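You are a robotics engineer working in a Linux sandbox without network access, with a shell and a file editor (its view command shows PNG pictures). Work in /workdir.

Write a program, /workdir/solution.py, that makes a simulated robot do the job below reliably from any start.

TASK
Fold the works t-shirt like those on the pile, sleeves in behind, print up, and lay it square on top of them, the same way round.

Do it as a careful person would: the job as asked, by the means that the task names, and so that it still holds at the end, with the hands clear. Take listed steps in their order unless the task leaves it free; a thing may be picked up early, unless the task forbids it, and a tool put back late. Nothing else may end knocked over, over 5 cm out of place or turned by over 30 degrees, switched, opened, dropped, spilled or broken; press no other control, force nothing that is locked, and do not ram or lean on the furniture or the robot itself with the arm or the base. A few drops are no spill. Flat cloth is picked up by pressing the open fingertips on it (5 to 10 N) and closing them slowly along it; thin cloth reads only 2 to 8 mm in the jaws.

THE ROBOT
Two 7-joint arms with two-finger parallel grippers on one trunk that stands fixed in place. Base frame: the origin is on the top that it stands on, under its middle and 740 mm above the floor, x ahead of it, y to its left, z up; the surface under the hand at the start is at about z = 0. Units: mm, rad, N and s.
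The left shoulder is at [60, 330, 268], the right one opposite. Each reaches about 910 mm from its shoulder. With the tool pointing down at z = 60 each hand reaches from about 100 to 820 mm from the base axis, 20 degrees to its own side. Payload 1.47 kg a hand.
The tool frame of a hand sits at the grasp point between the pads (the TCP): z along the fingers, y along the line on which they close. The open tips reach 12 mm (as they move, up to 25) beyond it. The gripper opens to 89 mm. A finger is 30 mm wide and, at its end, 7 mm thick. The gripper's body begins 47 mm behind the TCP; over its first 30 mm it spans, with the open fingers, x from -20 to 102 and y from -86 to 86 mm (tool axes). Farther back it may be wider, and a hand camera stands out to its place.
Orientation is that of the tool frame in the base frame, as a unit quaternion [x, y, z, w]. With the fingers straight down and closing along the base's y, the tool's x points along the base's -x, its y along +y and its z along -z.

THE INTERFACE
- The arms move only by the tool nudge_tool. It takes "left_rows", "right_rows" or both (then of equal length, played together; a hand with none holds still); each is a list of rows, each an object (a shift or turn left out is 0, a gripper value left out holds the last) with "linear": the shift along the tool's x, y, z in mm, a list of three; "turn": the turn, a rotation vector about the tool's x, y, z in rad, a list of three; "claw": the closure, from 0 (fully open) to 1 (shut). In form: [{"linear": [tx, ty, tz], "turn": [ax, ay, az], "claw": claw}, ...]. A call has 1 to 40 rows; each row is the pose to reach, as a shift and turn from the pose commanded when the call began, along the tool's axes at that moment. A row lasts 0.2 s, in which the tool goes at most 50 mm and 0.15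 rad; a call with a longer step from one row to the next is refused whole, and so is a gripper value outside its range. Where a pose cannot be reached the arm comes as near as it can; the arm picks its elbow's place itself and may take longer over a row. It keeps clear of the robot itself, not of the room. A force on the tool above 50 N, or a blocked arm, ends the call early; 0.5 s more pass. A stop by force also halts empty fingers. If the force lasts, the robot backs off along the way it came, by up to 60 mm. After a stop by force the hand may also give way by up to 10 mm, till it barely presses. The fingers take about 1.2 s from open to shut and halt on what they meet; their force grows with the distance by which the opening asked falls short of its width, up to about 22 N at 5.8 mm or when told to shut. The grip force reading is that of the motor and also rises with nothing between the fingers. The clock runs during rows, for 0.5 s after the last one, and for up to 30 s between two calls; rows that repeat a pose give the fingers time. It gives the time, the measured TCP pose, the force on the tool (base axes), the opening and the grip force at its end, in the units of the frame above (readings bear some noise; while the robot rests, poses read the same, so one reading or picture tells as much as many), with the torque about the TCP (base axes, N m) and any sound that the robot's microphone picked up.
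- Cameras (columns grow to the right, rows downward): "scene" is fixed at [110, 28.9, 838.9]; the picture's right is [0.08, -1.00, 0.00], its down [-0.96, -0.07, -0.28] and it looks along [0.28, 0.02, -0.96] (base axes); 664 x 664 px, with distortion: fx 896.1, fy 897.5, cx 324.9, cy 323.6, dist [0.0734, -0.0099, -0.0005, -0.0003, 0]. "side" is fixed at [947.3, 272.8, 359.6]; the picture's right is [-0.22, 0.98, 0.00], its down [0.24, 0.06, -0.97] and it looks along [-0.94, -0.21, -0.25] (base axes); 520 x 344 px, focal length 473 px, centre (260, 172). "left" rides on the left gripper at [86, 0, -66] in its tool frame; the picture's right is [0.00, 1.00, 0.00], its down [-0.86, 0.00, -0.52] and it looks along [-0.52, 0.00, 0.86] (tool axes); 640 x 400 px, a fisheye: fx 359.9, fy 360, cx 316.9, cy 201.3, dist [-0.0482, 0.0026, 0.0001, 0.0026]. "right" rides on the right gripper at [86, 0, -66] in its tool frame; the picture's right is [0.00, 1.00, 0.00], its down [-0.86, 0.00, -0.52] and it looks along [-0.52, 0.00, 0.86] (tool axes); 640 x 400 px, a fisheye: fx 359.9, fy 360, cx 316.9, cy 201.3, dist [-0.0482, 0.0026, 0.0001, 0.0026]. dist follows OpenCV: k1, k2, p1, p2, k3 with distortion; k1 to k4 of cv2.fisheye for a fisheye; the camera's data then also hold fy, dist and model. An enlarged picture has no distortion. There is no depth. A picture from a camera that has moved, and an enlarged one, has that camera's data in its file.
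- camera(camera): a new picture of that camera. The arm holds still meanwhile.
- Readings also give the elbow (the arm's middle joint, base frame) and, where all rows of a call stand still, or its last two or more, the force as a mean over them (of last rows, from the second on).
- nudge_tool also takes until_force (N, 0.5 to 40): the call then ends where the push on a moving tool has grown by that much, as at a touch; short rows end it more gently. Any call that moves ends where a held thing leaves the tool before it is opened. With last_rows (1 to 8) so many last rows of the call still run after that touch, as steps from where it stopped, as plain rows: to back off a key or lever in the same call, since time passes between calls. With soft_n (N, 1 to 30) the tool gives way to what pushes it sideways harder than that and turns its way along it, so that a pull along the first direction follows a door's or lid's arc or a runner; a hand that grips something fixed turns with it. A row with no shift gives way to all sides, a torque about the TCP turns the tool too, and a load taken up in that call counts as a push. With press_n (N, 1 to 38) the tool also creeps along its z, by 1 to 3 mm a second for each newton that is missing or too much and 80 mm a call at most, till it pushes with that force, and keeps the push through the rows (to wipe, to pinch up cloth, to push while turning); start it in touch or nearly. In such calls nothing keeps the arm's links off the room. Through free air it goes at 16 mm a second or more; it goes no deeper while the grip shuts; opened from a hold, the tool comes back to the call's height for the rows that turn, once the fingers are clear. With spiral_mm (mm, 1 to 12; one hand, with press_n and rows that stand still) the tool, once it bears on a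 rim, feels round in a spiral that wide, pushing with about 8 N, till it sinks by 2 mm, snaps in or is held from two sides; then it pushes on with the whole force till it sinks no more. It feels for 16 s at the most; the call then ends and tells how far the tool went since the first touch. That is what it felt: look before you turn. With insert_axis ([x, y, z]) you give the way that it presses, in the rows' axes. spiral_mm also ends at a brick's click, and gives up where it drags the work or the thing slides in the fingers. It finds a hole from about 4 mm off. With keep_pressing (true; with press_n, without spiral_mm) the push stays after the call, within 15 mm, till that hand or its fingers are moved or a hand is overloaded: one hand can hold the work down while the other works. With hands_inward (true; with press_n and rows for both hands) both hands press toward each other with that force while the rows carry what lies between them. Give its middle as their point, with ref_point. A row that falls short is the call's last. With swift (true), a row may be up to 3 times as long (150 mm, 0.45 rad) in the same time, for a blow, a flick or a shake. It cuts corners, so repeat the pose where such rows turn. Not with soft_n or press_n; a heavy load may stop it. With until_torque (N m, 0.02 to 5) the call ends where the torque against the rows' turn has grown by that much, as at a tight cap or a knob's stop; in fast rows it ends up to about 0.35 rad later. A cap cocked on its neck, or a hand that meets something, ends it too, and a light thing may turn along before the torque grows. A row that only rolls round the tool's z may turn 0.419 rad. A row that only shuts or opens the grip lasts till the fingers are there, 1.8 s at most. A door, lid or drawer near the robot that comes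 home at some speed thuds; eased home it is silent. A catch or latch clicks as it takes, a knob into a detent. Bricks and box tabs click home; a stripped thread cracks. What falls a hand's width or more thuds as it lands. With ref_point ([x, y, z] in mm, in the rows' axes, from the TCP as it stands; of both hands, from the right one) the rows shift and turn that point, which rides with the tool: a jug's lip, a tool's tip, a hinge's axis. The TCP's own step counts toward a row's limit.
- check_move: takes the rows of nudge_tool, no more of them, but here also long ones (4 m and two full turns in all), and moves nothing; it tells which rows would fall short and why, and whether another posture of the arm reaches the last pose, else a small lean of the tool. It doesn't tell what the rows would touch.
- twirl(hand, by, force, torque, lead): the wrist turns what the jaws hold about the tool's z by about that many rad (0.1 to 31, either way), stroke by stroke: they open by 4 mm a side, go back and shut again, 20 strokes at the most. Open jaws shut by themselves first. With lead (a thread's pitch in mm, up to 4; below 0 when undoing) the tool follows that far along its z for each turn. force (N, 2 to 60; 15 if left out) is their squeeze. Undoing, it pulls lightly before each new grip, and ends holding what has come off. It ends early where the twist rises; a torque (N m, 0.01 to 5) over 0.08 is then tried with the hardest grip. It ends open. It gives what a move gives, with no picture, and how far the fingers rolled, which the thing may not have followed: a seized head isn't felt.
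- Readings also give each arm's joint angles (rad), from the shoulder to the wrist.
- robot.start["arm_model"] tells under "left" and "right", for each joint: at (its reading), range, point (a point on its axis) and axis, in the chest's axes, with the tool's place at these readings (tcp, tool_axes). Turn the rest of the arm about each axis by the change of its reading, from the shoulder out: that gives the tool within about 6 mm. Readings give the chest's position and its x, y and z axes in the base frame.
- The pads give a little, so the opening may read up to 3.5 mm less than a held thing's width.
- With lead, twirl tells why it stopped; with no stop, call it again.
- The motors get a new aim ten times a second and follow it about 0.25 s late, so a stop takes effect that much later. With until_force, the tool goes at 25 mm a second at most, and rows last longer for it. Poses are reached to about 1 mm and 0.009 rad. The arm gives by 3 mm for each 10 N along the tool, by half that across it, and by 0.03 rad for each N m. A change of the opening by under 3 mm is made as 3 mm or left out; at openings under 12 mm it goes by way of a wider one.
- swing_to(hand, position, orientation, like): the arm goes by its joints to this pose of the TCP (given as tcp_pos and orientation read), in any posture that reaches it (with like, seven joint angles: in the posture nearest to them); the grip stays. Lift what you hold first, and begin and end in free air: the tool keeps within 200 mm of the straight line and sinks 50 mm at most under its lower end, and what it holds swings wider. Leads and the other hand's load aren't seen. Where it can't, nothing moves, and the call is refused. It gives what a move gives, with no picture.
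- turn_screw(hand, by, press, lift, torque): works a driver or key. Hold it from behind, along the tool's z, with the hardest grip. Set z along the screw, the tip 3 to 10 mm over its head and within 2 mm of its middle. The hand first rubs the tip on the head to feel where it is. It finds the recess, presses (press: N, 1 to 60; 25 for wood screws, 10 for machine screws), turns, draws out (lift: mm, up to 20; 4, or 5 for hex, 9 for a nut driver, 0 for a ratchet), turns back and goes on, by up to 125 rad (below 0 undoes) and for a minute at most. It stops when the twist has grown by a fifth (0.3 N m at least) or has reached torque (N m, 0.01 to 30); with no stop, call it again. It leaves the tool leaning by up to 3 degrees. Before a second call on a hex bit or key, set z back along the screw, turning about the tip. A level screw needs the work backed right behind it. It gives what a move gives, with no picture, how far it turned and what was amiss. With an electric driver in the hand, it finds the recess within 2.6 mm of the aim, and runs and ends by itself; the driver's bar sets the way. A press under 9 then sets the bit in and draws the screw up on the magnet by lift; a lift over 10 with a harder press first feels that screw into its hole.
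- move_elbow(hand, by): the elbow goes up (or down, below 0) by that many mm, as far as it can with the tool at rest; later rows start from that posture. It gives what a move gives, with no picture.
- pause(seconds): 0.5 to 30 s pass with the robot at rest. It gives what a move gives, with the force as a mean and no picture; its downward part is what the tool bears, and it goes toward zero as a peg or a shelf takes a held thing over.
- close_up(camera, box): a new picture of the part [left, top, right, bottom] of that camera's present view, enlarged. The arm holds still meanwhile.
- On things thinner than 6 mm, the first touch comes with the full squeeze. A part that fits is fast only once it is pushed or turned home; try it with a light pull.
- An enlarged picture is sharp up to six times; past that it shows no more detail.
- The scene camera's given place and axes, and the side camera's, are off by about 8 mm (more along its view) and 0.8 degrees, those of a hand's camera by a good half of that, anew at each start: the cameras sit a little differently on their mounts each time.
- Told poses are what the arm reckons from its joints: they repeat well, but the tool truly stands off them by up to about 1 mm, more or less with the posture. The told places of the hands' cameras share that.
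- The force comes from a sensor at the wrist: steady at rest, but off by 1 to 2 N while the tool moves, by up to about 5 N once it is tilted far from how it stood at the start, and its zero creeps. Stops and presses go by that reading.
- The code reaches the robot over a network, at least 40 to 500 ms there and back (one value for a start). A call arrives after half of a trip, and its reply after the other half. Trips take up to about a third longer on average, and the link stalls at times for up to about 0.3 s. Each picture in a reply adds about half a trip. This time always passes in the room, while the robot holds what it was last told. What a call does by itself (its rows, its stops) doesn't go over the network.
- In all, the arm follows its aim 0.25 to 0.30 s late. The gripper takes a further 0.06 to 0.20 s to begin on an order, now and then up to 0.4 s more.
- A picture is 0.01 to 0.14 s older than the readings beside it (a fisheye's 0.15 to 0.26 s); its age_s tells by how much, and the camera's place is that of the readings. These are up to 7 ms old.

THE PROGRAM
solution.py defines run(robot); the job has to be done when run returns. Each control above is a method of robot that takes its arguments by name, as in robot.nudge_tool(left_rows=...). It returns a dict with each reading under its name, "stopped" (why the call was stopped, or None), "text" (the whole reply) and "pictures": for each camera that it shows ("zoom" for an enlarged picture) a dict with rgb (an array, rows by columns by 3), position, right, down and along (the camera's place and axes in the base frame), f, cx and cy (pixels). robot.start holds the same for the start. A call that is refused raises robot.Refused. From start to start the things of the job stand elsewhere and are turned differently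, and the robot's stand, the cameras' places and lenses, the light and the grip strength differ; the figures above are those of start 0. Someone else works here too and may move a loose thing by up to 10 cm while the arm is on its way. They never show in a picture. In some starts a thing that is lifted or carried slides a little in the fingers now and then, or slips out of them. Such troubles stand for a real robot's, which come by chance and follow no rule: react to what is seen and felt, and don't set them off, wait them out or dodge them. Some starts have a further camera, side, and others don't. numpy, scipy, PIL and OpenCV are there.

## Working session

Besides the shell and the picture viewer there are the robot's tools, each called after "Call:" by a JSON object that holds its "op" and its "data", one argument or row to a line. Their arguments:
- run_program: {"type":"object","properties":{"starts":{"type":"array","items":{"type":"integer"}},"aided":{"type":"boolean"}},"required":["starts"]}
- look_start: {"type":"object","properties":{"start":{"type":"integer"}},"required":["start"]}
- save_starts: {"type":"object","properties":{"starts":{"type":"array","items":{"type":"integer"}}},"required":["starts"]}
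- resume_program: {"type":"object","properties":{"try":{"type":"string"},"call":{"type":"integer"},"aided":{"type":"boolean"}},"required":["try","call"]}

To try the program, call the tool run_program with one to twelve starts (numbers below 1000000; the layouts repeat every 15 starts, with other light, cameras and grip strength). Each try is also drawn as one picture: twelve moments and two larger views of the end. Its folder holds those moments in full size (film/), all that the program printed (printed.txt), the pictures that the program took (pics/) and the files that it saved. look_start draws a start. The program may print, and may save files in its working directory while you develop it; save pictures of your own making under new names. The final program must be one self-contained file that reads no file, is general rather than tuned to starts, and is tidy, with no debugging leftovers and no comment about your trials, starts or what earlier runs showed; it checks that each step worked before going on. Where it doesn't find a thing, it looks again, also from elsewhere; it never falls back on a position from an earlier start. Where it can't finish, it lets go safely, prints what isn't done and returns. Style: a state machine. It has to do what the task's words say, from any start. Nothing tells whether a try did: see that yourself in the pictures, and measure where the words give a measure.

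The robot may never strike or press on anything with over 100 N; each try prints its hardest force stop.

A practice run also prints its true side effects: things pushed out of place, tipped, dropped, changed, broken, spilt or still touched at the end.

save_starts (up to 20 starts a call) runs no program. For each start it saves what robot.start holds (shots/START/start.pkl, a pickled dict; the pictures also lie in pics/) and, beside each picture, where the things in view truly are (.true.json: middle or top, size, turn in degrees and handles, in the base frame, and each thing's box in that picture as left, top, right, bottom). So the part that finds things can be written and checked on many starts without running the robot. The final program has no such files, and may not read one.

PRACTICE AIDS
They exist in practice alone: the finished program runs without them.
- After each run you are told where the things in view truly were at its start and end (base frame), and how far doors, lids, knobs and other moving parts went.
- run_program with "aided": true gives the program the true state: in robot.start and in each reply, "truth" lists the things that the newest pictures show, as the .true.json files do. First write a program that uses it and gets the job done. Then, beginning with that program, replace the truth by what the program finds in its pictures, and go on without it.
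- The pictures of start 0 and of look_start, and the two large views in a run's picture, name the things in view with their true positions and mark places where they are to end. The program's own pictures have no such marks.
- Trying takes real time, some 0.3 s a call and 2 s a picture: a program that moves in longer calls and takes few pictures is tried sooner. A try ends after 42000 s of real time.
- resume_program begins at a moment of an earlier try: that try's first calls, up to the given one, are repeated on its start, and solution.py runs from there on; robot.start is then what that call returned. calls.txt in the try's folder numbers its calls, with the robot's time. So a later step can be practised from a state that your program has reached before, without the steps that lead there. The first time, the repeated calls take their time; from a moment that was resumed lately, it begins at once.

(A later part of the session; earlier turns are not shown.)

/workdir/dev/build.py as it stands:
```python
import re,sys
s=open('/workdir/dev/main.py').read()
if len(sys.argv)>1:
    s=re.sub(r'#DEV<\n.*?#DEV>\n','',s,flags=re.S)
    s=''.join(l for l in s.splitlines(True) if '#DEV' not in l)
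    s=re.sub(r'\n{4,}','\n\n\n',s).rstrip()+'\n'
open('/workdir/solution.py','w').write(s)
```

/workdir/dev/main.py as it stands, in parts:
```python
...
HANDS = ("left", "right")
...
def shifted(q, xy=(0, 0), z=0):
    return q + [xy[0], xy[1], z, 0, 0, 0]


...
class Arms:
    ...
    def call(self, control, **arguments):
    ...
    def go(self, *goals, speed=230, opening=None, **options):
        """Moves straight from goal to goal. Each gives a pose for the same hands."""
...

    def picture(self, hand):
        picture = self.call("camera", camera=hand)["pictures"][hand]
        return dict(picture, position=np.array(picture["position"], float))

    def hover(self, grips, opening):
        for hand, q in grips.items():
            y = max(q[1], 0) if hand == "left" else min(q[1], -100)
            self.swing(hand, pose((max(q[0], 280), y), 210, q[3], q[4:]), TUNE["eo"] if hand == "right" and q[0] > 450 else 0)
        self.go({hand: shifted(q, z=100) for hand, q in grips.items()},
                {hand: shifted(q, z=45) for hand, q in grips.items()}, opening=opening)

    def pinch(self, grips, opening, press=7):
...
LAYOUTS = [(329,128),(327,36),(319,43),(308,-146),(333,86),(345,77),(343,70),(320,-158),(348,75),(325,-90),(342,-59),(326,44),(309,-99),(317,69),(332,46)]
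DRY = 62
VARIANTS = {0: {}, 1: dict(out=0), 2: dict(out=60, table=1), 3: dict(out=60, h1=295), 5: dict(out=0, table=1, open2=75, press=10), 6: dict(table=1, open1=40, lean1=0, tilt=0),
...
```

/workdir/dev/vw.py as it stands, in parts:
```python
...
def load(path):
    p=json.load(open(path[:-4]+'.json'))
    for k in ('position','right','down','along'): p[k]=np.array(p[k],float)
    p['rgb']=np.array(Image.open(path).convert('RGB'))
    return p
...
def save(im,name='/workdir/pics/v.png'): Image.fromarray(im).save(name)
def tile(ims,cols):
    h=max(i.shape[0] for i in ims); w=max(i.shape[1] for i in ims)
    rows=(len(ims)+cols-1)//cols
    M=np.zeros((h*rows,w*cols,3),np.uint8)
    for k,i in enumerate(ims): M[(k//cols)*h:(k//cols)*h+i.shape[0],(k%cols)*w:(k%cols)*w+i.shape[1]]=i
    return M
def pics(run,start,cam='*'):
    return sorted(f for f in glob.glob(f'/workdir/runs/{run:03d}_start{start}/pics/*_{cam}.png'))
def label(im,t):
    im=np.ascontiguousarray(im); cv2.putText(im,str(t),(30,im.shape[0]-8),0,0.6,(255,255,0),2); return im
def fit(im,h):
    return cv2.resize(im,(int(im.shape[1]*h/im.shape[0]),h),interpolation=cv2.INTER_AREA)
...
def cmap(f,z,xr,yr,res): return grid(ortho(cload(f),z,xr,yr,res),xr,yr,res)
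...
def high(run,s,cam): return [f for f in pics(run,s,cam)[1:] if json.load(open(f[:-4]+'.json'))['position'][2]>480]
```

```bash
cd /workdir/runs; for s in 0 14; do echo "=== $s"; grep -v -e tpile -e truth 017_start$s/log.txt | sed -n '/take_should/,$p' | sed 's/ F\[[^]]*\]//g; s/ w[0-9.]*//g' | grep '^#' | cut -c1-260; done; for s in 1 3; do grep -e short 017_start$s/log.txt | cut -c1-300; done
```

```text
=== 0
#13 swing 22/67 |[280,320,210,180,-34,0] e[19,329,563] |[380,-220,430,-180,14,0] e[-55,-378,538]   
#14 swing 23/72 |[280,320,210,180,-34,0] e[19,329,563] |[280,-99,210,-180,-22,0] e[31,-322,564]   
#15 nudge 25/76 |[175,319,136,180,-35,0] e[-60,329,540] |[173,-41,135,-180,-22,0] e[17,-321,563]   
#18 nudge 27/84 |[176,320,97,180,-33,0] e[-37,329,549] |[173,-40,96,-180,-22,0] e[43,-307,564]   
#19 nudge 29/89 |[175,320,97,180,-33,0] e[-38,329,549] |[173,-40,97,-180,-22,0] e[42,-308,564]   
#20 nudge 35/106 |[253,-113,711,180,-8,-50] e[83,296,563] |[247,-460,716,-180,13,-29] e[17,-327,563]   
#23 nudge 42/127 |[297,-129,100,180,0,0] e[150,218,529] |[295,-472,100,-180,0,0] e[-35,-321,550]   
#25 nudge 44/134 |[297,-129,170,180,0,0] e[130,239,543] |[295,-472,170,-180,0,0] e[-79,-307,530]   
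#26 nudge 47/140 |[381,148,261,180,0,0] e[9,351,561] |[401,-449,259,-180,0,0] e[-5,-330,559]   
#27 swing 49/146 |[380,149,261,180,0,0] e[9,351,561] |[405,-300,430,-180,14,-1] e[-58,-344,541]   
#30 swing 52/154 |[316,1,210,180,0,0] e[63,324,566] |[405,-301,430,-180,14,-1] e[-58,-344,541]   
#31 swing 55/161 |[316,1,210,180,0,0] e[63,324,566] |[564,-160,210,-180,0,0] e[189,-346,536]   
#32 nudge 56/167 |[314,-159,134,180,0,0] e[141,199,523] |[564,-158,134,-180,0,0] e[217,-351,520]   
#35 nudge 59/175 |[314,-160,96,180,0,0] e[150,186,513] |[564,-160,96,-180,0,0] e[231,-354,511]   
#36 nudge 61/180 |[315,-160,96,180,0,0] e[150,186,513] |[564,-160,96,-180,0,0] e[231,-354,511]   
#37 nudge 66/195 |[312,270,588,173,-3,-25] e[10,401,553] |[550,215,576,-187,39,44] e[204,-247,515]   
#40 nudge 71/212 |[276,-19,340,173,-3,-25] e[-9,386,552] |[530,-60,344,-187,0,0] e[187,-310,537]   
#43 nudge 75/224 |[315,290,107,173,-2,-15] e[-44,395,539] |[558,249,104,-187,18,8] e[273,-149,372]   
#46 nudge 79/232 |[318,304,176,173,-2,-15] e[-84,402,518] |[541,239,171,-187,18,8] e[261,-166,414]   
#47 nudge 80/236 |[358,344,246,173,-2,-15] e[-58,396,533] |[542,178,262,-187,18,8] e[242,-217,475]   
#48 swing 84/244 |[358,344,246,173,-2,-15] e[-58,396,533] |[421,-480,300,-180,0,0] e[25,-320,563]   
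=== 14
#13 swing 25/72 |[280,210,209,185,-22,-1] e[-36,282,546] |[380,-220,430,-180,14,0] e[-55,-378,539]   
#14 swing 27/77 |[281,211,210,185,-22,-2] e[-36,282,546] |[280,-117,210,-175,-20,-2] e[15,-326,562]   
#15 nudge 29/82 |[157,212,135,185,-28,5] e[-113,293,507] |[185,-116,135,-176,-20,-2] e[-35,-347,550]   
#18 nudge 32/94 |[157,211,97,185,-22,-2] e[-134,307,492] |[184,-117,97,-175,-20,-2] e[-8,-334,558]   
#19 nudge 35/101 |[157,211,97,185,-22,-2] e[-134,306,492] |[184,-117,97,-175,-20,-2] e[-8,-334,558]   
#20 nudge 40/115 |[248,-127,718,180,-8,-52] e[82,291,562] |[242,-445,723,-180,17,-29] e[7,-326,561]   
#23 nudge 48/137 |[292,-147,100,180,0,0] e[181,220,517] |[292,-455,100,-180,0,0] e[-48,-319,545]   
#25 nudge 52/145 |[292,-146,171,180,0,0] e[156,239,535] |[292,-455,169,-180,0,0] e[-92,-306,523]   
#26 nudge 55/154 |[380,149,260,180,0,0] e[-5,325,558] |[400,-451,260,-180,0,0] e[-5,-331,559]   
#27 swing 57/160 |[380,149,260,180,0,0] e[-5,325,558] |[406,-301,429,-180,14,-1] e[-59,-344,541]   
#30 swing 61/170 |[314,0,210,180,0,0] e[62,324,566] |[405,-301,429,-180,14,-1] e[-59,-344,541]   
#31 swing 64/177 |[314,0,210,180,0,0] e[62,324,566] |[564,-159,210,-180,0,0] e[189,-346,536]   
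#32 nudge 66/182 |[315,-159,133,180,0,0] e[142,199,522] |[565,-158,134,-180,0,0] e[217,-352,520]   
#35 nudge 68/192 |[315,-159,96,180,0,0] e[151,187,513] |[564,-159,96,-180,0,0] e[232,-354,510]   
#36 nudge 71/198 |[315,-159,96,180,0,0] e[150,187,513] |[564,-159,96,-180,0,0] e[232,-354,510]   
#37 nudge 77/214 |[272,255,586,201,9,-23] e[-59,429,522] |[497,315,572,-159,41,61] e[210,-211,496]   
#40 nudge 83/231 |[378,-16,342,201,9,-23] e[23,356,562] |[608,59,342,-159,10,7] e[262,-246,470]   
#43 nudge 89/248 |[272,264,106,201,-8,2] e[-46,382,541] |[494,347,106,-159,16,24] e[259,-127,355]   
#46 nudge 94/261 |[279,261,175,201,-8,2] e[-71,397,527] |[480,324,170,-159,16,24] e[258,-158,408]   
#47 nudge 96/266 |[320,301,245,201,-10,3] e[-49,384,540] |[480,265,260,-159,16,25] e[243,-215,472]   
#48 swing 98/273 |[320,301,245,201,-10,3] e[-49,384,540] |[420,-480,300,-180,0,0] e[25,-318,563]   
```

```bash
cd /workdir/dev; python3 - <<'E'
s=open('main.py').read()
s=s.replace('''        self.go({hand: shifted(q, z=100) for hand, q in grips.items()},
                {hand: shifted(q, z=45) for hand, q in grips.items()}, opening=opening)
''','''        for height in (100, 45):
            self.go({hand: shifted(q, z=height) for hand, q in grips.items()}, opening=opening)
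            self.raise_elbows()
''')
s=s.replace('''    def picture(self, hand):''','''    def raise_elbows(self):
        """Brings an elbow that has drifted towards the back of the bench up again."""
        for hand in HANDS:
            if self.readings[hand + "_elbow"][0] < -70:
                self.call("move_elbow", hand=hand, by=80)

    def picture(self, hand):''')
s=s.replace("DRY = 62","DRY = 0")
open('main.py','w').write(s)
E
python3 build.py; export OMP_NUM_THREADS=1; python3 fake3.py 0 1 14 2>&1 | grep -v survey | tail
```

```text
== 0 ['goal [395, 136] 7']
== 1 ['goal [395, 154] 20']
== 14 ['goal [395, 167] -19']
  lay_on_pile#36 {arms: 10}
```

Call:
{"op": "run_program", "data": {
  "starts": [0,1,2,3,5,6,7,9,10,12,13,14],
  "aided": true
}}

```text
start 0: the program ran to its end; ended at 126 s after 76 calls; force stops 0; side effects: none; picture: runs/018_start0/film.png
truly, at the start (base frame, mm): blue works t-shirt middle [329.0, 128.0, 12.0], its own corners (two of the hem, then the upper outer ends) [[611.0, -99.0, 10.0], [572.0, 330.0, 2.0], [193.0, 444.0, 7.0], [191.0, -84.0, 40.0]], the middle of its top edge [181.0, 147.0, 2.0], 56% lying open
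truly, at the end (base frame, mm): blue works t-shirt middle [431.0, 670.0, 53.0], its own corners (two of the hem, then the upper outer ends) [[351.0, 694.0, 50.0], [320.0, 741.0, 44.0], [332.0, 661.0, 50.0], [370.0, 707.0, 40.0]], the middle of its top edge [314.0, 670.0, 58.0], 27% lying open; yellow hex key middle [330.0, -780.0, 45.0], turned 90.0 degrees; folded works t-shirt middle [411.0, 667.0, 29.0], turned 84.0 degrees; folded works t-shirt middle [397.0, 642.0, 9.0], turned 83.0 degrees

start 1: the program ran to its end; ended at 131 s after 79 calls; force stops 0; side effects: none; picture: runs/018_start1/film.png
truly, at the start (base frame, mm): blue works t-shirt middle [327.0, 36.0, 12.0], its own corners (two of the hem, then the upper outer ends) [[621.0, -176.0, 10.0], [561.0, 250.0, 2.0], [176.0, 345.0, 7.0], [201.0, -183.0, 40.0]], the middle of its top edge [179.0, 47.0, 2.0], 56% lying open; folded works t-shirt middle [350.0, 607.0, 29.0], turned 75.0 degrees; folded works t-shirt middle [338.0, 612.0, 9.0], turned 72.0 degrees
truly, at the end (base frame, mm): blue works t-shirt middle [387.0, 613.0, 52.0], its own corners (two of the hem, then the upper outer ends) [[321.0, 641.0, 47.0], [264.0, 701.0, 41.0], [376.0, 679.0, 58.0], [333.0, 663.0, 40.0]], the middle of its top edge [242.0, 635.0, 41.0], 27% lying open; folded works t-shirt middle [371.0, 603.0, 29.0], turned 77.0 degrees; folded works t-shirt middle [357.0, 573.0, 9.0], turned 75.0 degrees; yellow hex key middle [330.0, -830.0, 45.0], turned 90.0 degrees

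start 2: the program ran to its end; ended at 97 s after 60 calls; force stops 0; side effects: none; picture: runs/018_start2/film.png
truly, at the start (base frame, mm): blue works t-shirt middle [319.0, 43.0, 12.0], its own corners (two of the hem, then the upper outer ends) [[592.0, -194.0, 10.0], [570.0, 236.0, 2.0], [196.0, 365.0, 7.0], [173.0, -164.0, 40.0]], the middle of its top edge [172.0, 68.0, 2.0], 56% lying open; folded works t-shirt middle [311.0, 610.0, 29.0], turned 99.0 degrees; folded works t-shirt middle [295.0, 606.0, 9.0], turned 96.0 degrees
truly, at the end (base frame, mm): blue works t-shirt middle [408.0, 27.0, 15.0], its own corners (two of the hem, then the upper outer ends) [[294.0, 30.0, 14.0], [296.0, 75.0, 6.0], [319.0, 19.0, 13.0], [337.0, 44.0, 1.0]], the middle of its top edge [358.0, 7.0, 21.0], 25% lying open; yellow hex key middle [330.0, -830.0, 45.0], turned 90.0 degrees

start 3: the program ran to its end; ended at 124 s after 76 calls; force stops 0; side effects: none; picture: runs/018_start3/film.png
truly, at the start (base frame, mm): blue works t-shirt middle [308.0, -146.0, 12.0], its own corners (two of the hem, then the upper outer ends) [[613.0, -341.0, 10.0], [528.0, 81.0, 2.0], [139.0, 154.0, 7.0], [194.0, -372.0, 40.0]], the middle of its top edge [159.0, -143.0, 2.0], 56% lying open; folded works t-shirt middle [366.0, 401.0, 29.0], turned 98.0 degrees
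truly, at the end (base frame, mm): blue works t-shirt middle [378.0, 406.0, 54.0], its own corners (two of the hem, then the upper outer ends) [[264.0, 388.0, 42.0], [266.0, 421.0, 55.0], [306.0, 356.0, 48.0], [320.0, 435.0, 40.0]], the middle of its top edge [321.0, 375.0, 63.0], 24% lying open; folded works t-shirt middle [364.0, 396.0, 29.0], turned 99.0 degrees; folded works t-shirt middle [349.0, 375.0, 9.0], turned 97.0 degrees

start 5: the program ran to its end; ended at 98 s after 61 calls; force stops 0; side effects: none; picture: runs/018_start5/film.png
truly, at the start (base frame, mm): blue works t-shirt middle [345.0, 77.0, 12.0], its own corners (two of the hem, then the upper outer ends) [[637.0, -137.0, 10.0], [580.0, 289.0, 2.0], [197.0, 388.0, 7.0], [216.0, -137.0, 40.0]], the middle of its top edge [197.0, 90.0, 2.0], 57% lying open; folded works t-shirt middle [360.0, 627.0, 29.0], turned 88.0 degrees; folded works t-shirt middle [343.0, 638.0, 9.0], turned 85.0 degrees
truly, at the end (base frame, mm): blue works t-shirt middle [412.0, 29.0, 14.0], its own corners (two of the hem, then the upper outer ends) [[289.0, 18.0, 2.0], [293.0, 85.0, 2.0], [411.0, 137.0, 9.0], [360.0, -44.0, 1.0]], the middle of its top edge [247.0, -5.0, 5.0], 27% lying open; yellow hex key middle [330.0, -830.0, 45.0], turned 90.0 degrees

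start 6: the program ran to its end; ended at 112 s after 60 calls; force stops 0; side effects: none; picture: runs/018_start6/film.png
truly, at the start (base frame, mm): blue works t-shirt middle [343.0, 70.0, 12.0], its own corners (two of the hem, then the upper outer ends) [[642.0, -133.0, 10.0], [570.0, 291.0, 2.0], [183.0, 375.0, 7.0], [222.0, -152.0, 41.0]], the middle of its top edge [194.0, 78.0, 2.0], 57% lying open
truly, at the end (base frame, mm): blue works t-shirt middle [405.0, 25.0, 15.0], its own corners (two of the hem, then the upper outer ends) [[294.0, 46.0, 2.0], [295.0, 73.0, 5.0], [325.0, -4.0, 19.0], [331.0, 8.0, 1.0]], the middle of its top edge [315.0, 12.0, 27.0], 25% lying open; yellow hex key middle [330.0, -830.0, 45.0], turned 90.0 degrees

start 7: the program ran to its end; ended at 106 s after 58 calls; force stops 0; side effects: none; picture: runs/018_start7/film.png
truly, at the start (base frame, mm): blue works t-shirt middle [320.0, -158.0, 12.0], its own corners (two of the hem, then the upper outer ends) [[641.0, -325.0, 10.0], [519.0, 88.0, 2.0], [125.0, 126.0, 7.0], [226.0, -393.0, 41.0]], the middle of its top edge [171.0, -168.0, 2.0], 56% lying open
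truly, at the end (base frame, mm): blue works t-shirt middle [457.0, 20.0, 16.0], its own corners (two of the hem, then the upper outer ends) [[497.0, 88.0, 1.0], [474.0, -25.0, 15.0], [329.0, -2.0, 5.0], [385.0, 95.0, 1.0]], the middle of its top edge [235.0, 11.0, 2.0], 30% lying open

start 9: the program ran to its end; ended at 123 s after 76 calls; force stops 0; side effects: none; picture: runs/018_start9/film.png
truly, at the start (base frame, mm): blue works t-shirt middle [325.0, -90.0, 12.0], its own corners (two of the hem, then the upper outer ends) [[606.0, -318.0, 10.0], [570.0, 110.0, 2.0], [192.0, 228.0, 7.0], [186.0, -301.0, 40.0]], the middle of its top edge [178.0, -70.0, 2.0], 56% lying open
truly, at the end (base frame, mm): blue works t-shirt middle [361.0, 470.0, 53.0], its own corners (two of the hem, then the upper outer ends) [[270.0, 480.0, 49.0], [262.0, 530.0, 46.0], [275.0, 447.0, 55.0], [307.0, 495.0, 42.0]], the middle of its top edge [243.0, 449.0, 51.0], 26% lying open; folded works t-shirt middle [343.0, 462.0, 29.0], turned 93.0 degrees; folded works t-shirt middle [331.0, 434.0, 9.0], turned 91.0 degrees

start 10: the program ran to its end; ended at 124 s after 77 calls; force stops 0; side effects: none; picture: runs/018_start10/film.png
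truly, at the start (base frame, mm): blue works t-shirt middle [342.0, -59.0, 12.0], its own corners (two of the hem, then the upper outer ends) [[631.0, -277.0, 10.0], [581.0, 150.0, 2.0], [199.0, 254.0, 8.0], [211.0, -277.0, 41.0]], the middle of its top edge [196.0, -43.0, 2.0], 57% lying open
truly, at the end (base frame, mm): blue works t-shirt middle [387.0, 479.0, 52.0], its own corners (two of the hem, then the upper outer ends) [[270.0, 465.0, 45.0], [311.0, 538.0, 55.0], [296.0, 449.0, 48.0], [303.0, 535.0, 40.0]], the middle of its top edge [286.0, 487.0, 53.0], 26% lying open; folded works t-shirt middle [372.0, 477.0, 29.0], turned 83.0 degrees; folded works t-shirt middle [357.0, 468.0, 9.0], turned 81.0 degrees

start 12: the program ran to its end; ended at 139 s after 79 calls; force stops 0; side effects: none; picture: runs/018_start12/film.png
truly, at the start (base frame, mm): blue works t-shirt middle [309.0, -99.0, 12.0], its own corners (two of the hem, then the upper outer ends) [[618.0, -289.0, 10.0], [526.0, 132.0, 2.0], [136.0, 198.0, 7.0], [199.0, -327.0, 40.0]], the middle of its top edge [161.0, -99.0, 2.0], 57% lying open
truly, at the end (base frame, mm): blue works t-shirt middle [388.0, 458.0, 52.0], its own corners (two of the hem, then the upper outer ends) [[356.0, 491.0, 46.0], [273.0, 506.0, 45.0], [348.0, 531.0, 56.0], [336.0, 503.0, 40.0]], the middle of its top edge [204.0, 410.0, 41.0], 30% lying open; folded works t-shirt middle [359.0, 439.0, 29.0], turned 91.0 degrees; folded works t-shirt middle [345.0, 416.0, 9.0], turned 90.0 degrees

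start 13: the program ran to its end; ended at 108 s after 58 calls; force stops 0; side effects: none; picture: runs/018_start13/film.png
truly, at the start (base frame, mm): blue works t-shirt middle [317.0, 69.0, 12.0], its own corners (two of the hem, then the upper outer ends) [[583.0, -177.0, 10.0], [574.0, 253.0, 2.0], [204.0, 394.0, 7.0], [165.0, -133.0, 40.0]], the middle of its top edge [171.0, 98.0, 2.0], 57% lying open; folded works t-shirt middle [328.0, 576.0, 29.0], turned 85.0 degrees; folded works t-shirt middle [312.0, 591.0, 9.0], turned 82.0 degrees
truly, at the end (base frame, mm): blue works t-shirt middle [401.0, 25.0, 14.0], its own corners (two of the hem, then the upper outer ends) [[314.0, 59.0, 2.0], [277.0, 124.0, 12.0], [318.0, 10.0, 22.0], [330.0, -28.0, 1.0]], the middle of its top edge [299.0, 7.0, 24.0], 26% lying open; yellow hex key middle [330.0, -830.0, 45.0], turned 90.0 degrees

start 14: the program ran to its end; ended at 153 s after 78 calls; force stops 0; side effects: none; picture: runs/018_start14/film.png
truly, at the start (base frame, mm): blue works t-shirt middle [332.0, 46.0, 12.0], its own corners (two of the hem, then the upper outer ends) [[632.0, -156.0, 10.0], [558.0, 267.0, 2.0], [171.0, 351.0, 7.0], [212.0, -177.0, 40.0]], the middle of its top edge [183.0, 53.0, 2.0], 56% lying open
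truly, at the end (base frame, mm): blue works t-shirt middle [377.0, 648.0, 53.0], its own corners (two of the hem, then the upper outer ends) [[251.0, 566.0, 41.0], [266.0, 602.0, 41.0], [341.0, 691.0, 55.0], [342.0, 672.0, 40.0]], the middle of its top edge [251.0, 575.0, 53.0], 27% lying open; folded works t-shirt middle [372.0, 632.0, 29.0], turned 113.0 degrees; folded works t-shirt middle [360.0, 610.0, 9.0], turned 111.0 degrees; yellow hex key middle [330.0, -830.0, 45.0], turned 90.0 degrees
```

```bash
cd /workdir/dev; cat > /tmp/a.py <<'E'
from vw import *
ims=[]
for s in (0,1,2,3,5,6,7,9,10,12,13,14):
    f=high(18,s,'right')[-1]
    ims.append(label(cmap(f,10,(170,650),(-640,40),1.8),s))
save(tile(ims,4))
ims=[]
for s in (0,1,2,3,5,6,7,9,10,12,13,14):
    tb=s in(2,5,6,7,13)
    f=high(18,s,'left')[-1 if tb else -2]; p=load(f)['position']
    ims.append(label(cmap(f,18 if tb else 55,(170,620),(p[1]-230,p[1]+230),1.25),s))
save(tile(ims,4),'/workdir/pics/w.png')
E
./py /tmp/a.py; cd ../runs; for s in 0 1 2 3 5 6 7 9 10 12 13 14; do echo "$s: $(grep -h -e '^half' -e '^packet' 018_start$s/log.txt | head -2 | tr '\n' ' ')"; done
```

```text
0: half Box([379, -305] -3.0 [53, 181]) length 354 collar -97 sides [-161, 271] packet Box([409, 136] -3.4 [373, 276]) print Box([361, 133] -3.3 [56, 178]) [-33, -6] 
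1: half Box([375, -310] -5.2 [53, 177]) length 336 collar -103 sides [-222, 253] packet Box([386, 146] -9.7 [373, 291]) print Box([346, 135] -10.8 [55, 174]) [-33, -8] 
2: half Box([378, -303] 1.2 [36, 192]) length 371 collar -68 sides [-221, 302] packet Box([420, 20] 0.4 [326, 297]) print Box([351, 16] -0.5 [37, 188]) [-44, -4] 
3: half Box([391, -304] 0.0 [44, 183]) length 347 collar -91 sides [-267, 284] packet Box([411, 159] 10.0 [346, 275]) print Box([377, 150] 10.0 [57, 176]) [-26, -1] 
5: half Box([368, -294] 0.8 [32, 174]) length 355 collar -92 sides [-238, 240] packet Box([403, 24] 0.0 [364, 291]) print Box([376, 0] 1.7 [55, 176]) [-19, -20] 
6: half Box([392, -305] 0.0 [54, 185]) length 350 collar -105 sides [-266, 271] packet Box([408, 21] 3.4 [338, 295]) print Box([362, 17] 0.0 [56, 183]) [-33, -3] 
7: half Box([378, -307] -4.3 [53, 183]) length 341 collar -106 sides [-263, 271] packet Box([440, 30] 0.0 [430, 276]) print Box([381, 13] 5.1 [55, 181]) [-14, -7] 
9: half Box([376, -301] -0.7 [43, 179]) length 344 collar -107 sides [-249, 251] packet Box([407, 134] 3.9 [354, 279]) print Box([367, 126] 4.2 [56, 175]) [-28, -2] 
10: half Box([381, -307] 0.6 [42, 188]) length 371 collar -89 sides [-256, 277] packet Box([402, 155] -6.2 [355, 287]) print Box([341, 159] -7.6 [36, 183]) [-51, -4] 
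12: half Box([363, -305] -3.0 [32, 180]) length 374 collar -102 sides [-266, 248] packet Box([416, 136] 5.4 [379, 283]) print Box([362, 118] 4.0 [56, 179]) [-35, -8] 
13: half Box([385, -309] -3.3 [55, 178]) length 336 collar -110 sides [-225, 286] packet Box([414, 20] -2.5 [353, 287]) print Box([359, 15] 0.6 [57, 177]) [-36, -5] 
14: half Box([394, -304] 0.5 [55, 179]) length 331 collar -140 sides [-231, 256] packet Box([423, 179] 23.4 [339, 285]) print Box([410, 164] 24.5 [54, 176]) [-16, -6] 
```

View /workdir/pics/v.png

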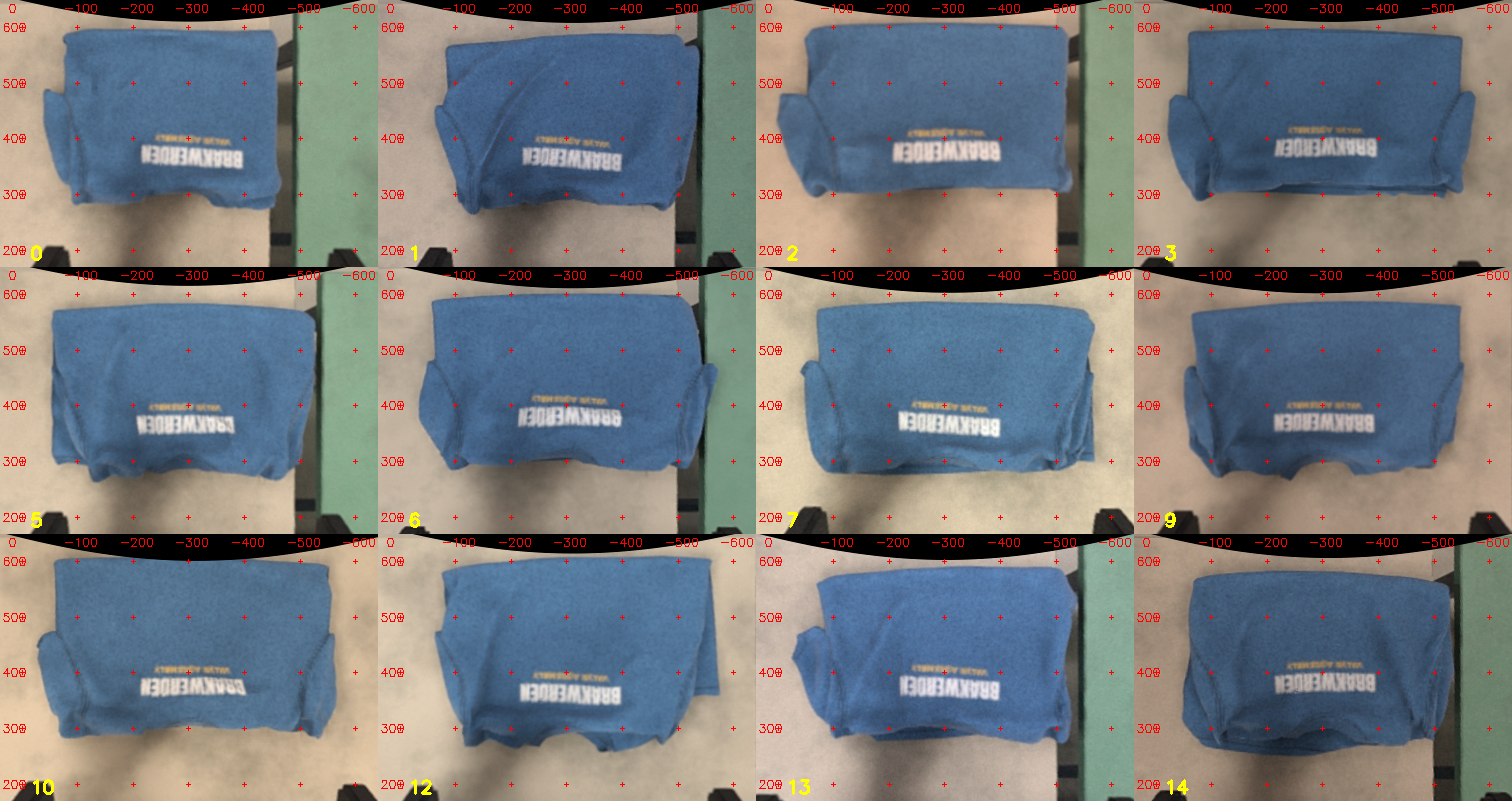

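View /workdir/pics/w.png

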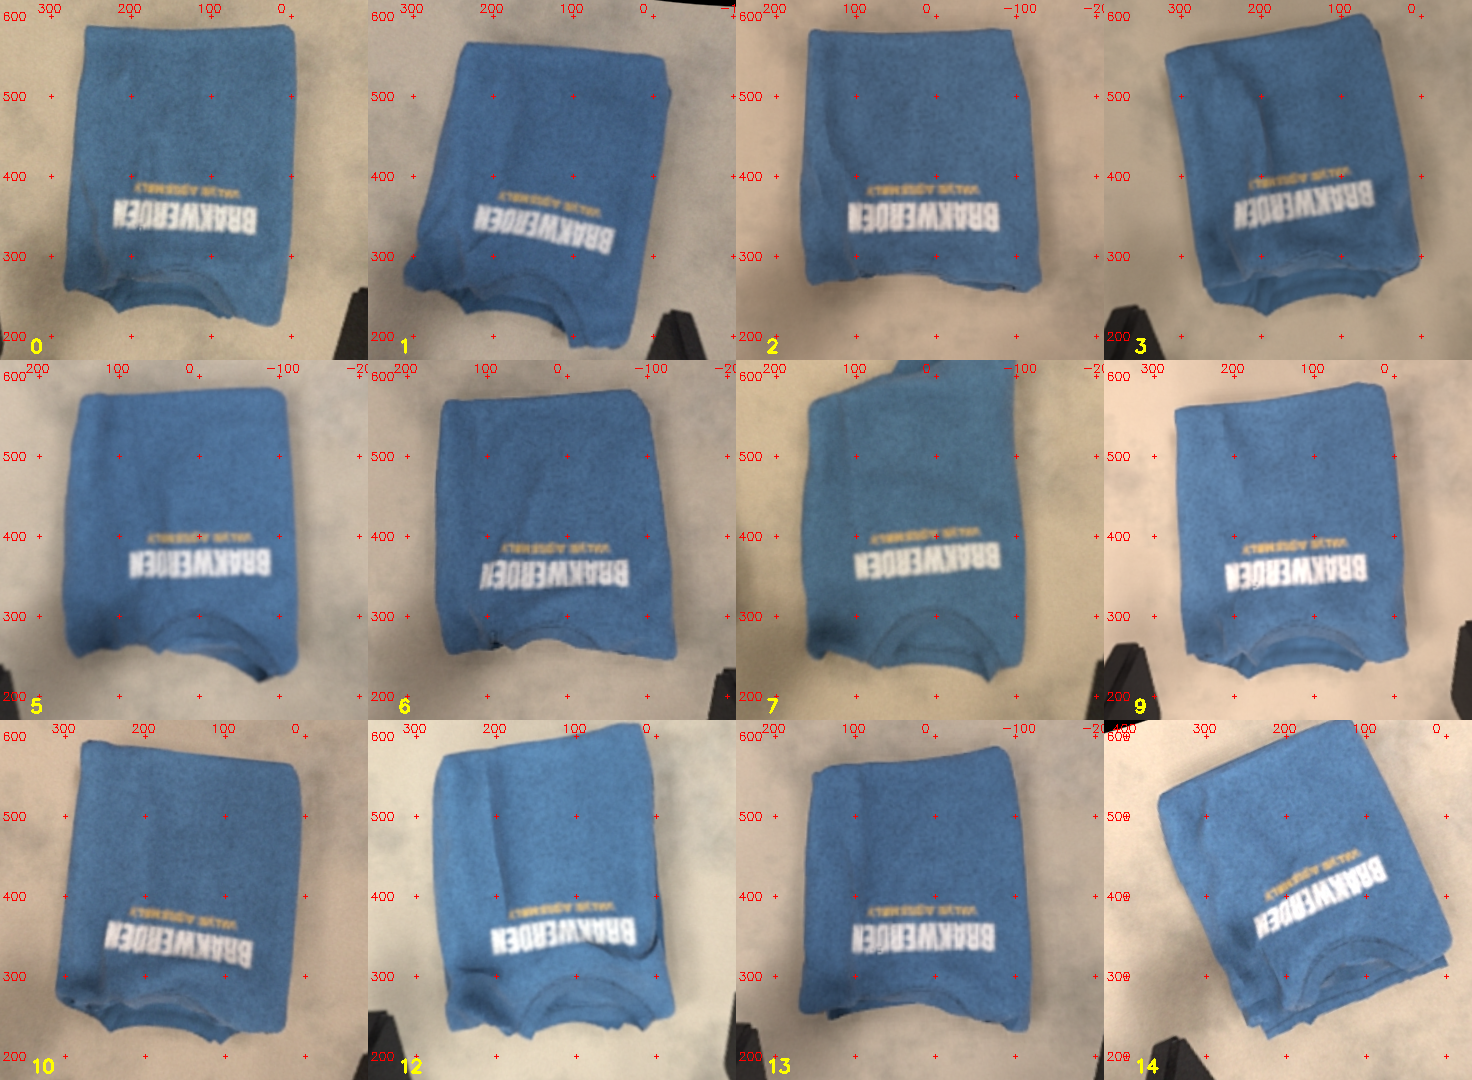

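```bash
cd /workdir/dev; cp main.py main18.py
cat > /tmp/a.py <<'E'
from vw import *
ims=[]
for s in (0,1,2,3,5,6,7,9,10,12,13,14):
    p=pics(18,s,'side'); print(s,len(p), end='; ')
    if len(p)>3 and s in (1,5,9,12,10,3):
        for k in (1,2): ims.append(label(fit(load(p[k])['rgb'],420),s))
save(tile(ims,3))
E
./py /tmp/a.py; grep -v tpile ../runs/018_start9/log.txt | sed -n '/take_should/,$p' | sed 's/ e\[[^]]*\]//g' | cut -c1-175
```

```text
0 11; 1 11; 2 8; 3 11; 5 8; 6 8; 7 8; 9 11; 10 11; 12 11; 13 8; 14 11; == take_shoulders
grips [201, 236] 0 [153, 88] [152, -240]
#13 swing 23/69 |[281,89,210,180,-22,0] F[0.1,0.1,-0.2] w89.0 |[380,-220,430,-180,14,0] F[0.0,0.3,0.0] w89.0   
#14 swing 25/76 |[281,89,210,180,-22,0] F[0.1,0.0,-0.1] w89.0 |[279,-240,210,-180,-25,0] F[0.4,-0.3,0.9] w89.0   
#15 nudge 27/83 |[171,88,128,180,-22,0] F[-0.3,0.1,-0.2] w49.9 |[171,-241,129,-180,-29,-3] F[0.4,-0.2,0.8] w49.9   
#16 move_ 28/86 |[171,88,128,180,-22,0] F[-0.1,0.1,-0.2] w49.9 |[171,-241,128,-180,-29,-3] F[0.5,-0.3,0.5] w49.9 ['right row 1']  
#17 nudge 29/89 |[172,88,72,180,-22,0] F[-0.2,0.0,-0.1] w49.9 |[171,-240,74,-180,-26,0] F[-0.9,-0.4,0.9] w49.9   
   truth [[606,-318,10],[570,110,2],[192,228,7],[186,-301,40]] [178,-70,2] 56 [[164,-322,15],[606,-318,10],[570,110,2],[192,228,7]]
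#20 nudge 30/125 |[171,88,35,180,-22,0] F[-0.3,0.3,0.0] w49.9 |[170,-240,35,-180,-26,0] F[0.0,0.2,1.0] w49.9   
#21 nudge 37/545 |[170,88,30,180,-22,0] F[-0.6,0.5,8.6] w4.5 |[169,-240,32,-180,-25,0] F[0.2,0.2,7.8] w5.8   
== fold_across
#22 nudge 42/802 |[255,-128,656,180,-12,-41] F[-0.5,0.0,-1.6] w3.8 |[252,-449,661,-180,-1,-18] F[-0.1,0.7,-1.3] w5.1   
#23 nudge 43/865 |[255,-120,656,180,-12,-41] F[-0.8,0.0,-1.2] w3.8 |[252,-456,661,-180,-1,-18] F[0.0,0.2,-1.1] w5.1   
   tension 15 0.1 336
#24 nudge 44/925 |[255,-111,656,180,-12,-41] F[-0.6,-0.2,-1.2] w3.8 |[251,-465,661,-180,-1,-18] F[-0.1,0.7,-1.0] w5.1   
   tension 32 0.5 354
#25 nudge 44/977 |[255,-104,655,180,-12,-41] F[-0.6,-0.3,-1.3] w3.8 |[252,-472,661,-180,-1,-18] F[0.0,1.0,-1.1] w5.1   
   tension 47 0.7 368
#26 nudge 45/1019 |[255,-97,656,180,-12,-41] F[-0.6,-0.6,-1.4] w3.8 |[252,-478,661,-180,-1,-18] F[-0.5,1.1,-1.0] w5.1   
   tension 60 0.8 381
   truth [[341,-530,78],[315,-82,69],[222,-107,521],[242,-519,517]] [231,-304,580] 656 [[260,-540,468],[340,-532,91],[327,-89,71],[230,-96,462]]
#29 nudge 52/1367 |[289,-116,38,180,0,0] F[0.0,0.1,0.3] w3.8 |[293,-485,39,-180,0,0] F[-0.1,0.4,0.7] w4.8   
   truth [[370,-524,2],[332,-81,6],[391,-78,1],[407,-507,5]] [305,-305,10] 47 [[339,-535,9],[579,-547,14],[565,-64,7],[276,-107,2]]
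#31 nudge 54/1490 |[289,-115,108,180,0,0] F[0.0,0.3,-0.4] w44.5 |[293,-484,109,-180,0,0] F[-0.1,0.3,0.3] w44.8   
#32 nudge 56/1509 |[381,150,260,180,0,0] F[-0.2,-0.3,0.1] w89.0 |[401,-450,260,-180,0,0] F[0.0,0.2,0.0] w89.0   
== measure_half
#33 swing 58/1515 |[381,149,260,180,0,0] F[0.0,0.1,0.0] w89.0 |[405,-301,430,-180,14,-1] F[0.1,0.3,0.1] w89.0   
   truth [[370,-524,2],[332,-82,6],[393,-79,1],[408,-507,5]] [305,-305,9] 47 [[286,-493,5],[580,-546,14],[565,-64,6],[273,-104,12]]
half Box([376, -301] -0.7 [43, 179]) length 344 collar -107 sides [-249, 251]
== fetch_pile
goal [395, 130] 8
#36 swing 61/1527 |[321,659,171,270,0,0] F[0.2,0.0,0.0] w89.0 |[405,-301,430,-180,14,-1] F[0.2,0.2,0.1] w89.0   
#37 nudge 64/1534 |[320,644,22,270,0,0] F[-0.1,-0.1,0.0] w89.0 |[405,-301,430,-180,14,-1] F[0.2,0.3,-0.1] w89.0   
#38 nudge 68/1558 |[373,284,22,270,0,0] F[-0.6,2.0,1.4] w89.0 |[405,-301,430,-180,14,-1] F[0.3,0.3,0.1] w89.0   
   truth [[370,-524,2],[332,-82,6],[393,-79,1],[408,-507,5]] [305,-305,9] 47 [[286,-493,5],[580,-546,14],[565,-64,6],[273,-104,12]]
#41 nudge 70/1570 |[374,324,170,270,0,0] F[-0.1,0.0,0.0] w89.0 |[405,-301,430,-180,14,-1] F[0.3,0.3,0.1] w89.0   
#42 swing 72/1577 |[395,130,430,180,22,0] F[0.1,-0.1,-0.1] w89.0 |[405,-301,430,-180,14,-1] F[0.3,0.3,0.0] w89.0   
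   truth [[370,-524,2],[332,-82,6],[393,-79,1],[408,-507,5]] [305,-305,9] 47 [[286,-493,5],[580,-546,14],[565,-64,6],[273,-104,12]]
pile Box([394, 129] 3.7 [349, 278])
== take_side
side grips {'left': 67, 'right': np.float64(318.2271191347729)} {'left': [304, -159], 'right': [555, -162]}
#44 swing 74/1583 |[304,0,210,179,0,0] F[-0.2,-0.3,-0.2] w89.0 |[405,-301,430,-180,14,-1] F[0.3,0.3,0.1] w89.0   
#45 swing 76/1591 |[304,0,210,180,0,0] F[0.1,-0.1,-0.2] w89.0 |[555,-162,210,-181,0,0] F[0.2,0.2,0.2] w89.0   
#46 nudge 79/1597 |[302,-158,128,179,0,0] F[-0.3,0.2,-0.1] w59.5 |[554,-162,127,-180,0,0] F[0.3,0.1,0.5] w60.2   
#47 nudge 80/1603 |[304,-160,72,179,0,0] F[0.0,0.0,-0.1] w59.5 |[556,-162,72,-181,0,0] F[0.2,0.2,0.2] w60.2   
   truth [[370,-524,2],[332,-82,6],[393,-79,1],[408,-507,5]] [305,-305,9] 47 [[286,-493,5],[580,-546,14],[565,-64,6],[273,-104,12]]
#50 nudge 82/1655 |[304,-159,34,179,0,0] F[-0.3,-0.1,0.5] w59.5 |[554,-162,34,-180,0,0] F[-0.5,0.0,0.3] w60.2   
#51 nudge 85/1907 |[305,-161,30,179,0,-1] F[0.5,-0.8,8.3] w8.0 |[556,-161,30,-181,0,0] F[0.0,0.0,7.3] w6.7   
== lay_on_pile
#52 nudge 91/2310 |[283,218,565,184,1,-24] F[1.2,0.2,-1.6] w7.7 |[527,213,554,-176,33,39] F[-1.6,0.6,1.4] w6.4   
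   truth [[321,269,163],[308,224,482],[315,239,382],[355,146,88]] [297,209,420] 569 [[287,155,224],[578,186,188],[543,287,518],[254,227,509]]
#55 nudge 95/2625 |[298,-69,320,184,1,-25] F[-0.1,0.3,-1.4] w7.7 |[556,-60,322,-176,0,0] F[-0.7,0.6,-0.1] w6.4   
   truth [[318,131,72],[323,-56,239],[325,-28,141],[355,157,40]] [304,-68,182] 325 [[260,-98,253],[582,-65,283],[583,99,45],[322,149,45]]
#58 nudge 99/2966 |[282,241,86,184,-3,-14] F[-0.1,-0.6,0.3] w7.7 |[529,252,87,-176,16,4] F[-0.6,0.5,0.9] w6.4   
   truth [[317,142,48],[308,193,48],[322,110,56],[354,157,42]] [290,112,50] 91 [[255,-5,51],[583,19,59],[563,252,57],[255,246,65]]
#61 nudge 102/3178 |[285,254,155,184,-3,-13] F[-0.3,0.2,-0.4] w44.8 |[514,248,155,-176,16,4] F[0.0,0.2,0.5] w45.4   
#62 nudge 103/3185 |[326,294,224,184,-8,-13] F[-0.3,0.2,-0.7] w88.3 |[514,187,245,-176,16,4] F[-0.1,0.8,0.0] w89.0   
#63 swing 106/3194 |[326,294,224,183,-8,-13] F[-0.2,0.2,-0.7] w88.3 |[419,-479,300,-180,0,0] F[0.1,0.5,0.5] w89.0   
== return_pile
#64 swing 108/3201 |[394,130,429,184,22,1] F[0.3,-0.2,-0.1] w88.3 |[420,-479,300,-180,0,0] F[0.2,0.5,0.5] w89.0   
   truth [[317,141,49],[309,191,46],[322,109,55],[354,157,42]] [290,110,51] 83 [[255,-7,60],[583,17,58],[554,268,79],[248,253,44]]
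packet Box([407, 134] 3.9 [354, 279]) print Box([367, 126] 4.2 [56, 175]) [-28, -2]
#67 swing 112/3217 |[419,-67,172,94,-1,20] F[0.2,-0.3,0.6] w88.3 |[420,-479,300,-180,0,0] F[0.2,0.4,0.5] w89.0   
#68 nudge 113/3220 |[418,-52,20,94,-1,20] F[0.4,-0.6,0.3] w88.3 |[420,-479,300,-180,0,0] F[0.2,0.3,0.4] w89.0   
#69 nudge 118/3414 |[366,305,28,94,-1,19] F[2.1,-7.0,11.0] w91.2 |[420,-479,300,-180,0,0] F[0.2,0.4,0.5] w89.0   
   truth [[270,480,49],[263,529,46],[275,447,55],[307,495,42]] [243,449,51] 83 [[207,332,60],[535,354,58],[508,605,79],[202,592,44]]
#72 nudge 119/3451 |[364,280,78,94,-2,21] F[0.3,-0.2,0.1] w88.3 |[420,-480,300,-180,0,0] F[0.3,0.3,0.5] w89.0  stopped in row 3 (left hand): the held thing left the tool; the 
#73 nudge 120/3455 |[368,270,171,94,-1,20] F[0.4,-0.4,0.2] w88.3 |[420,-480,300,-180,0,0] F[0.2,0.3,0.4] w89.0   
#74 swing 122/3461 |[343,466,430,184,18,-1] F[0.2,0.0,-0.1] w88.3 |[420,-479,300,-180,0,0] F[0.2,0.3,0.4] w89.0   
   truth [[270,480,49],[262,530,46],[275,447,55],[307,495,42]] [243,449,51] 83 [[207,332,60],[535,354,58],[508,605,79],[202,592,44]]
packet Box([359, 463] 2.6 [355, 293]) print Box([319, 464] 4.1 [56, 176]) [-24, -1]
```

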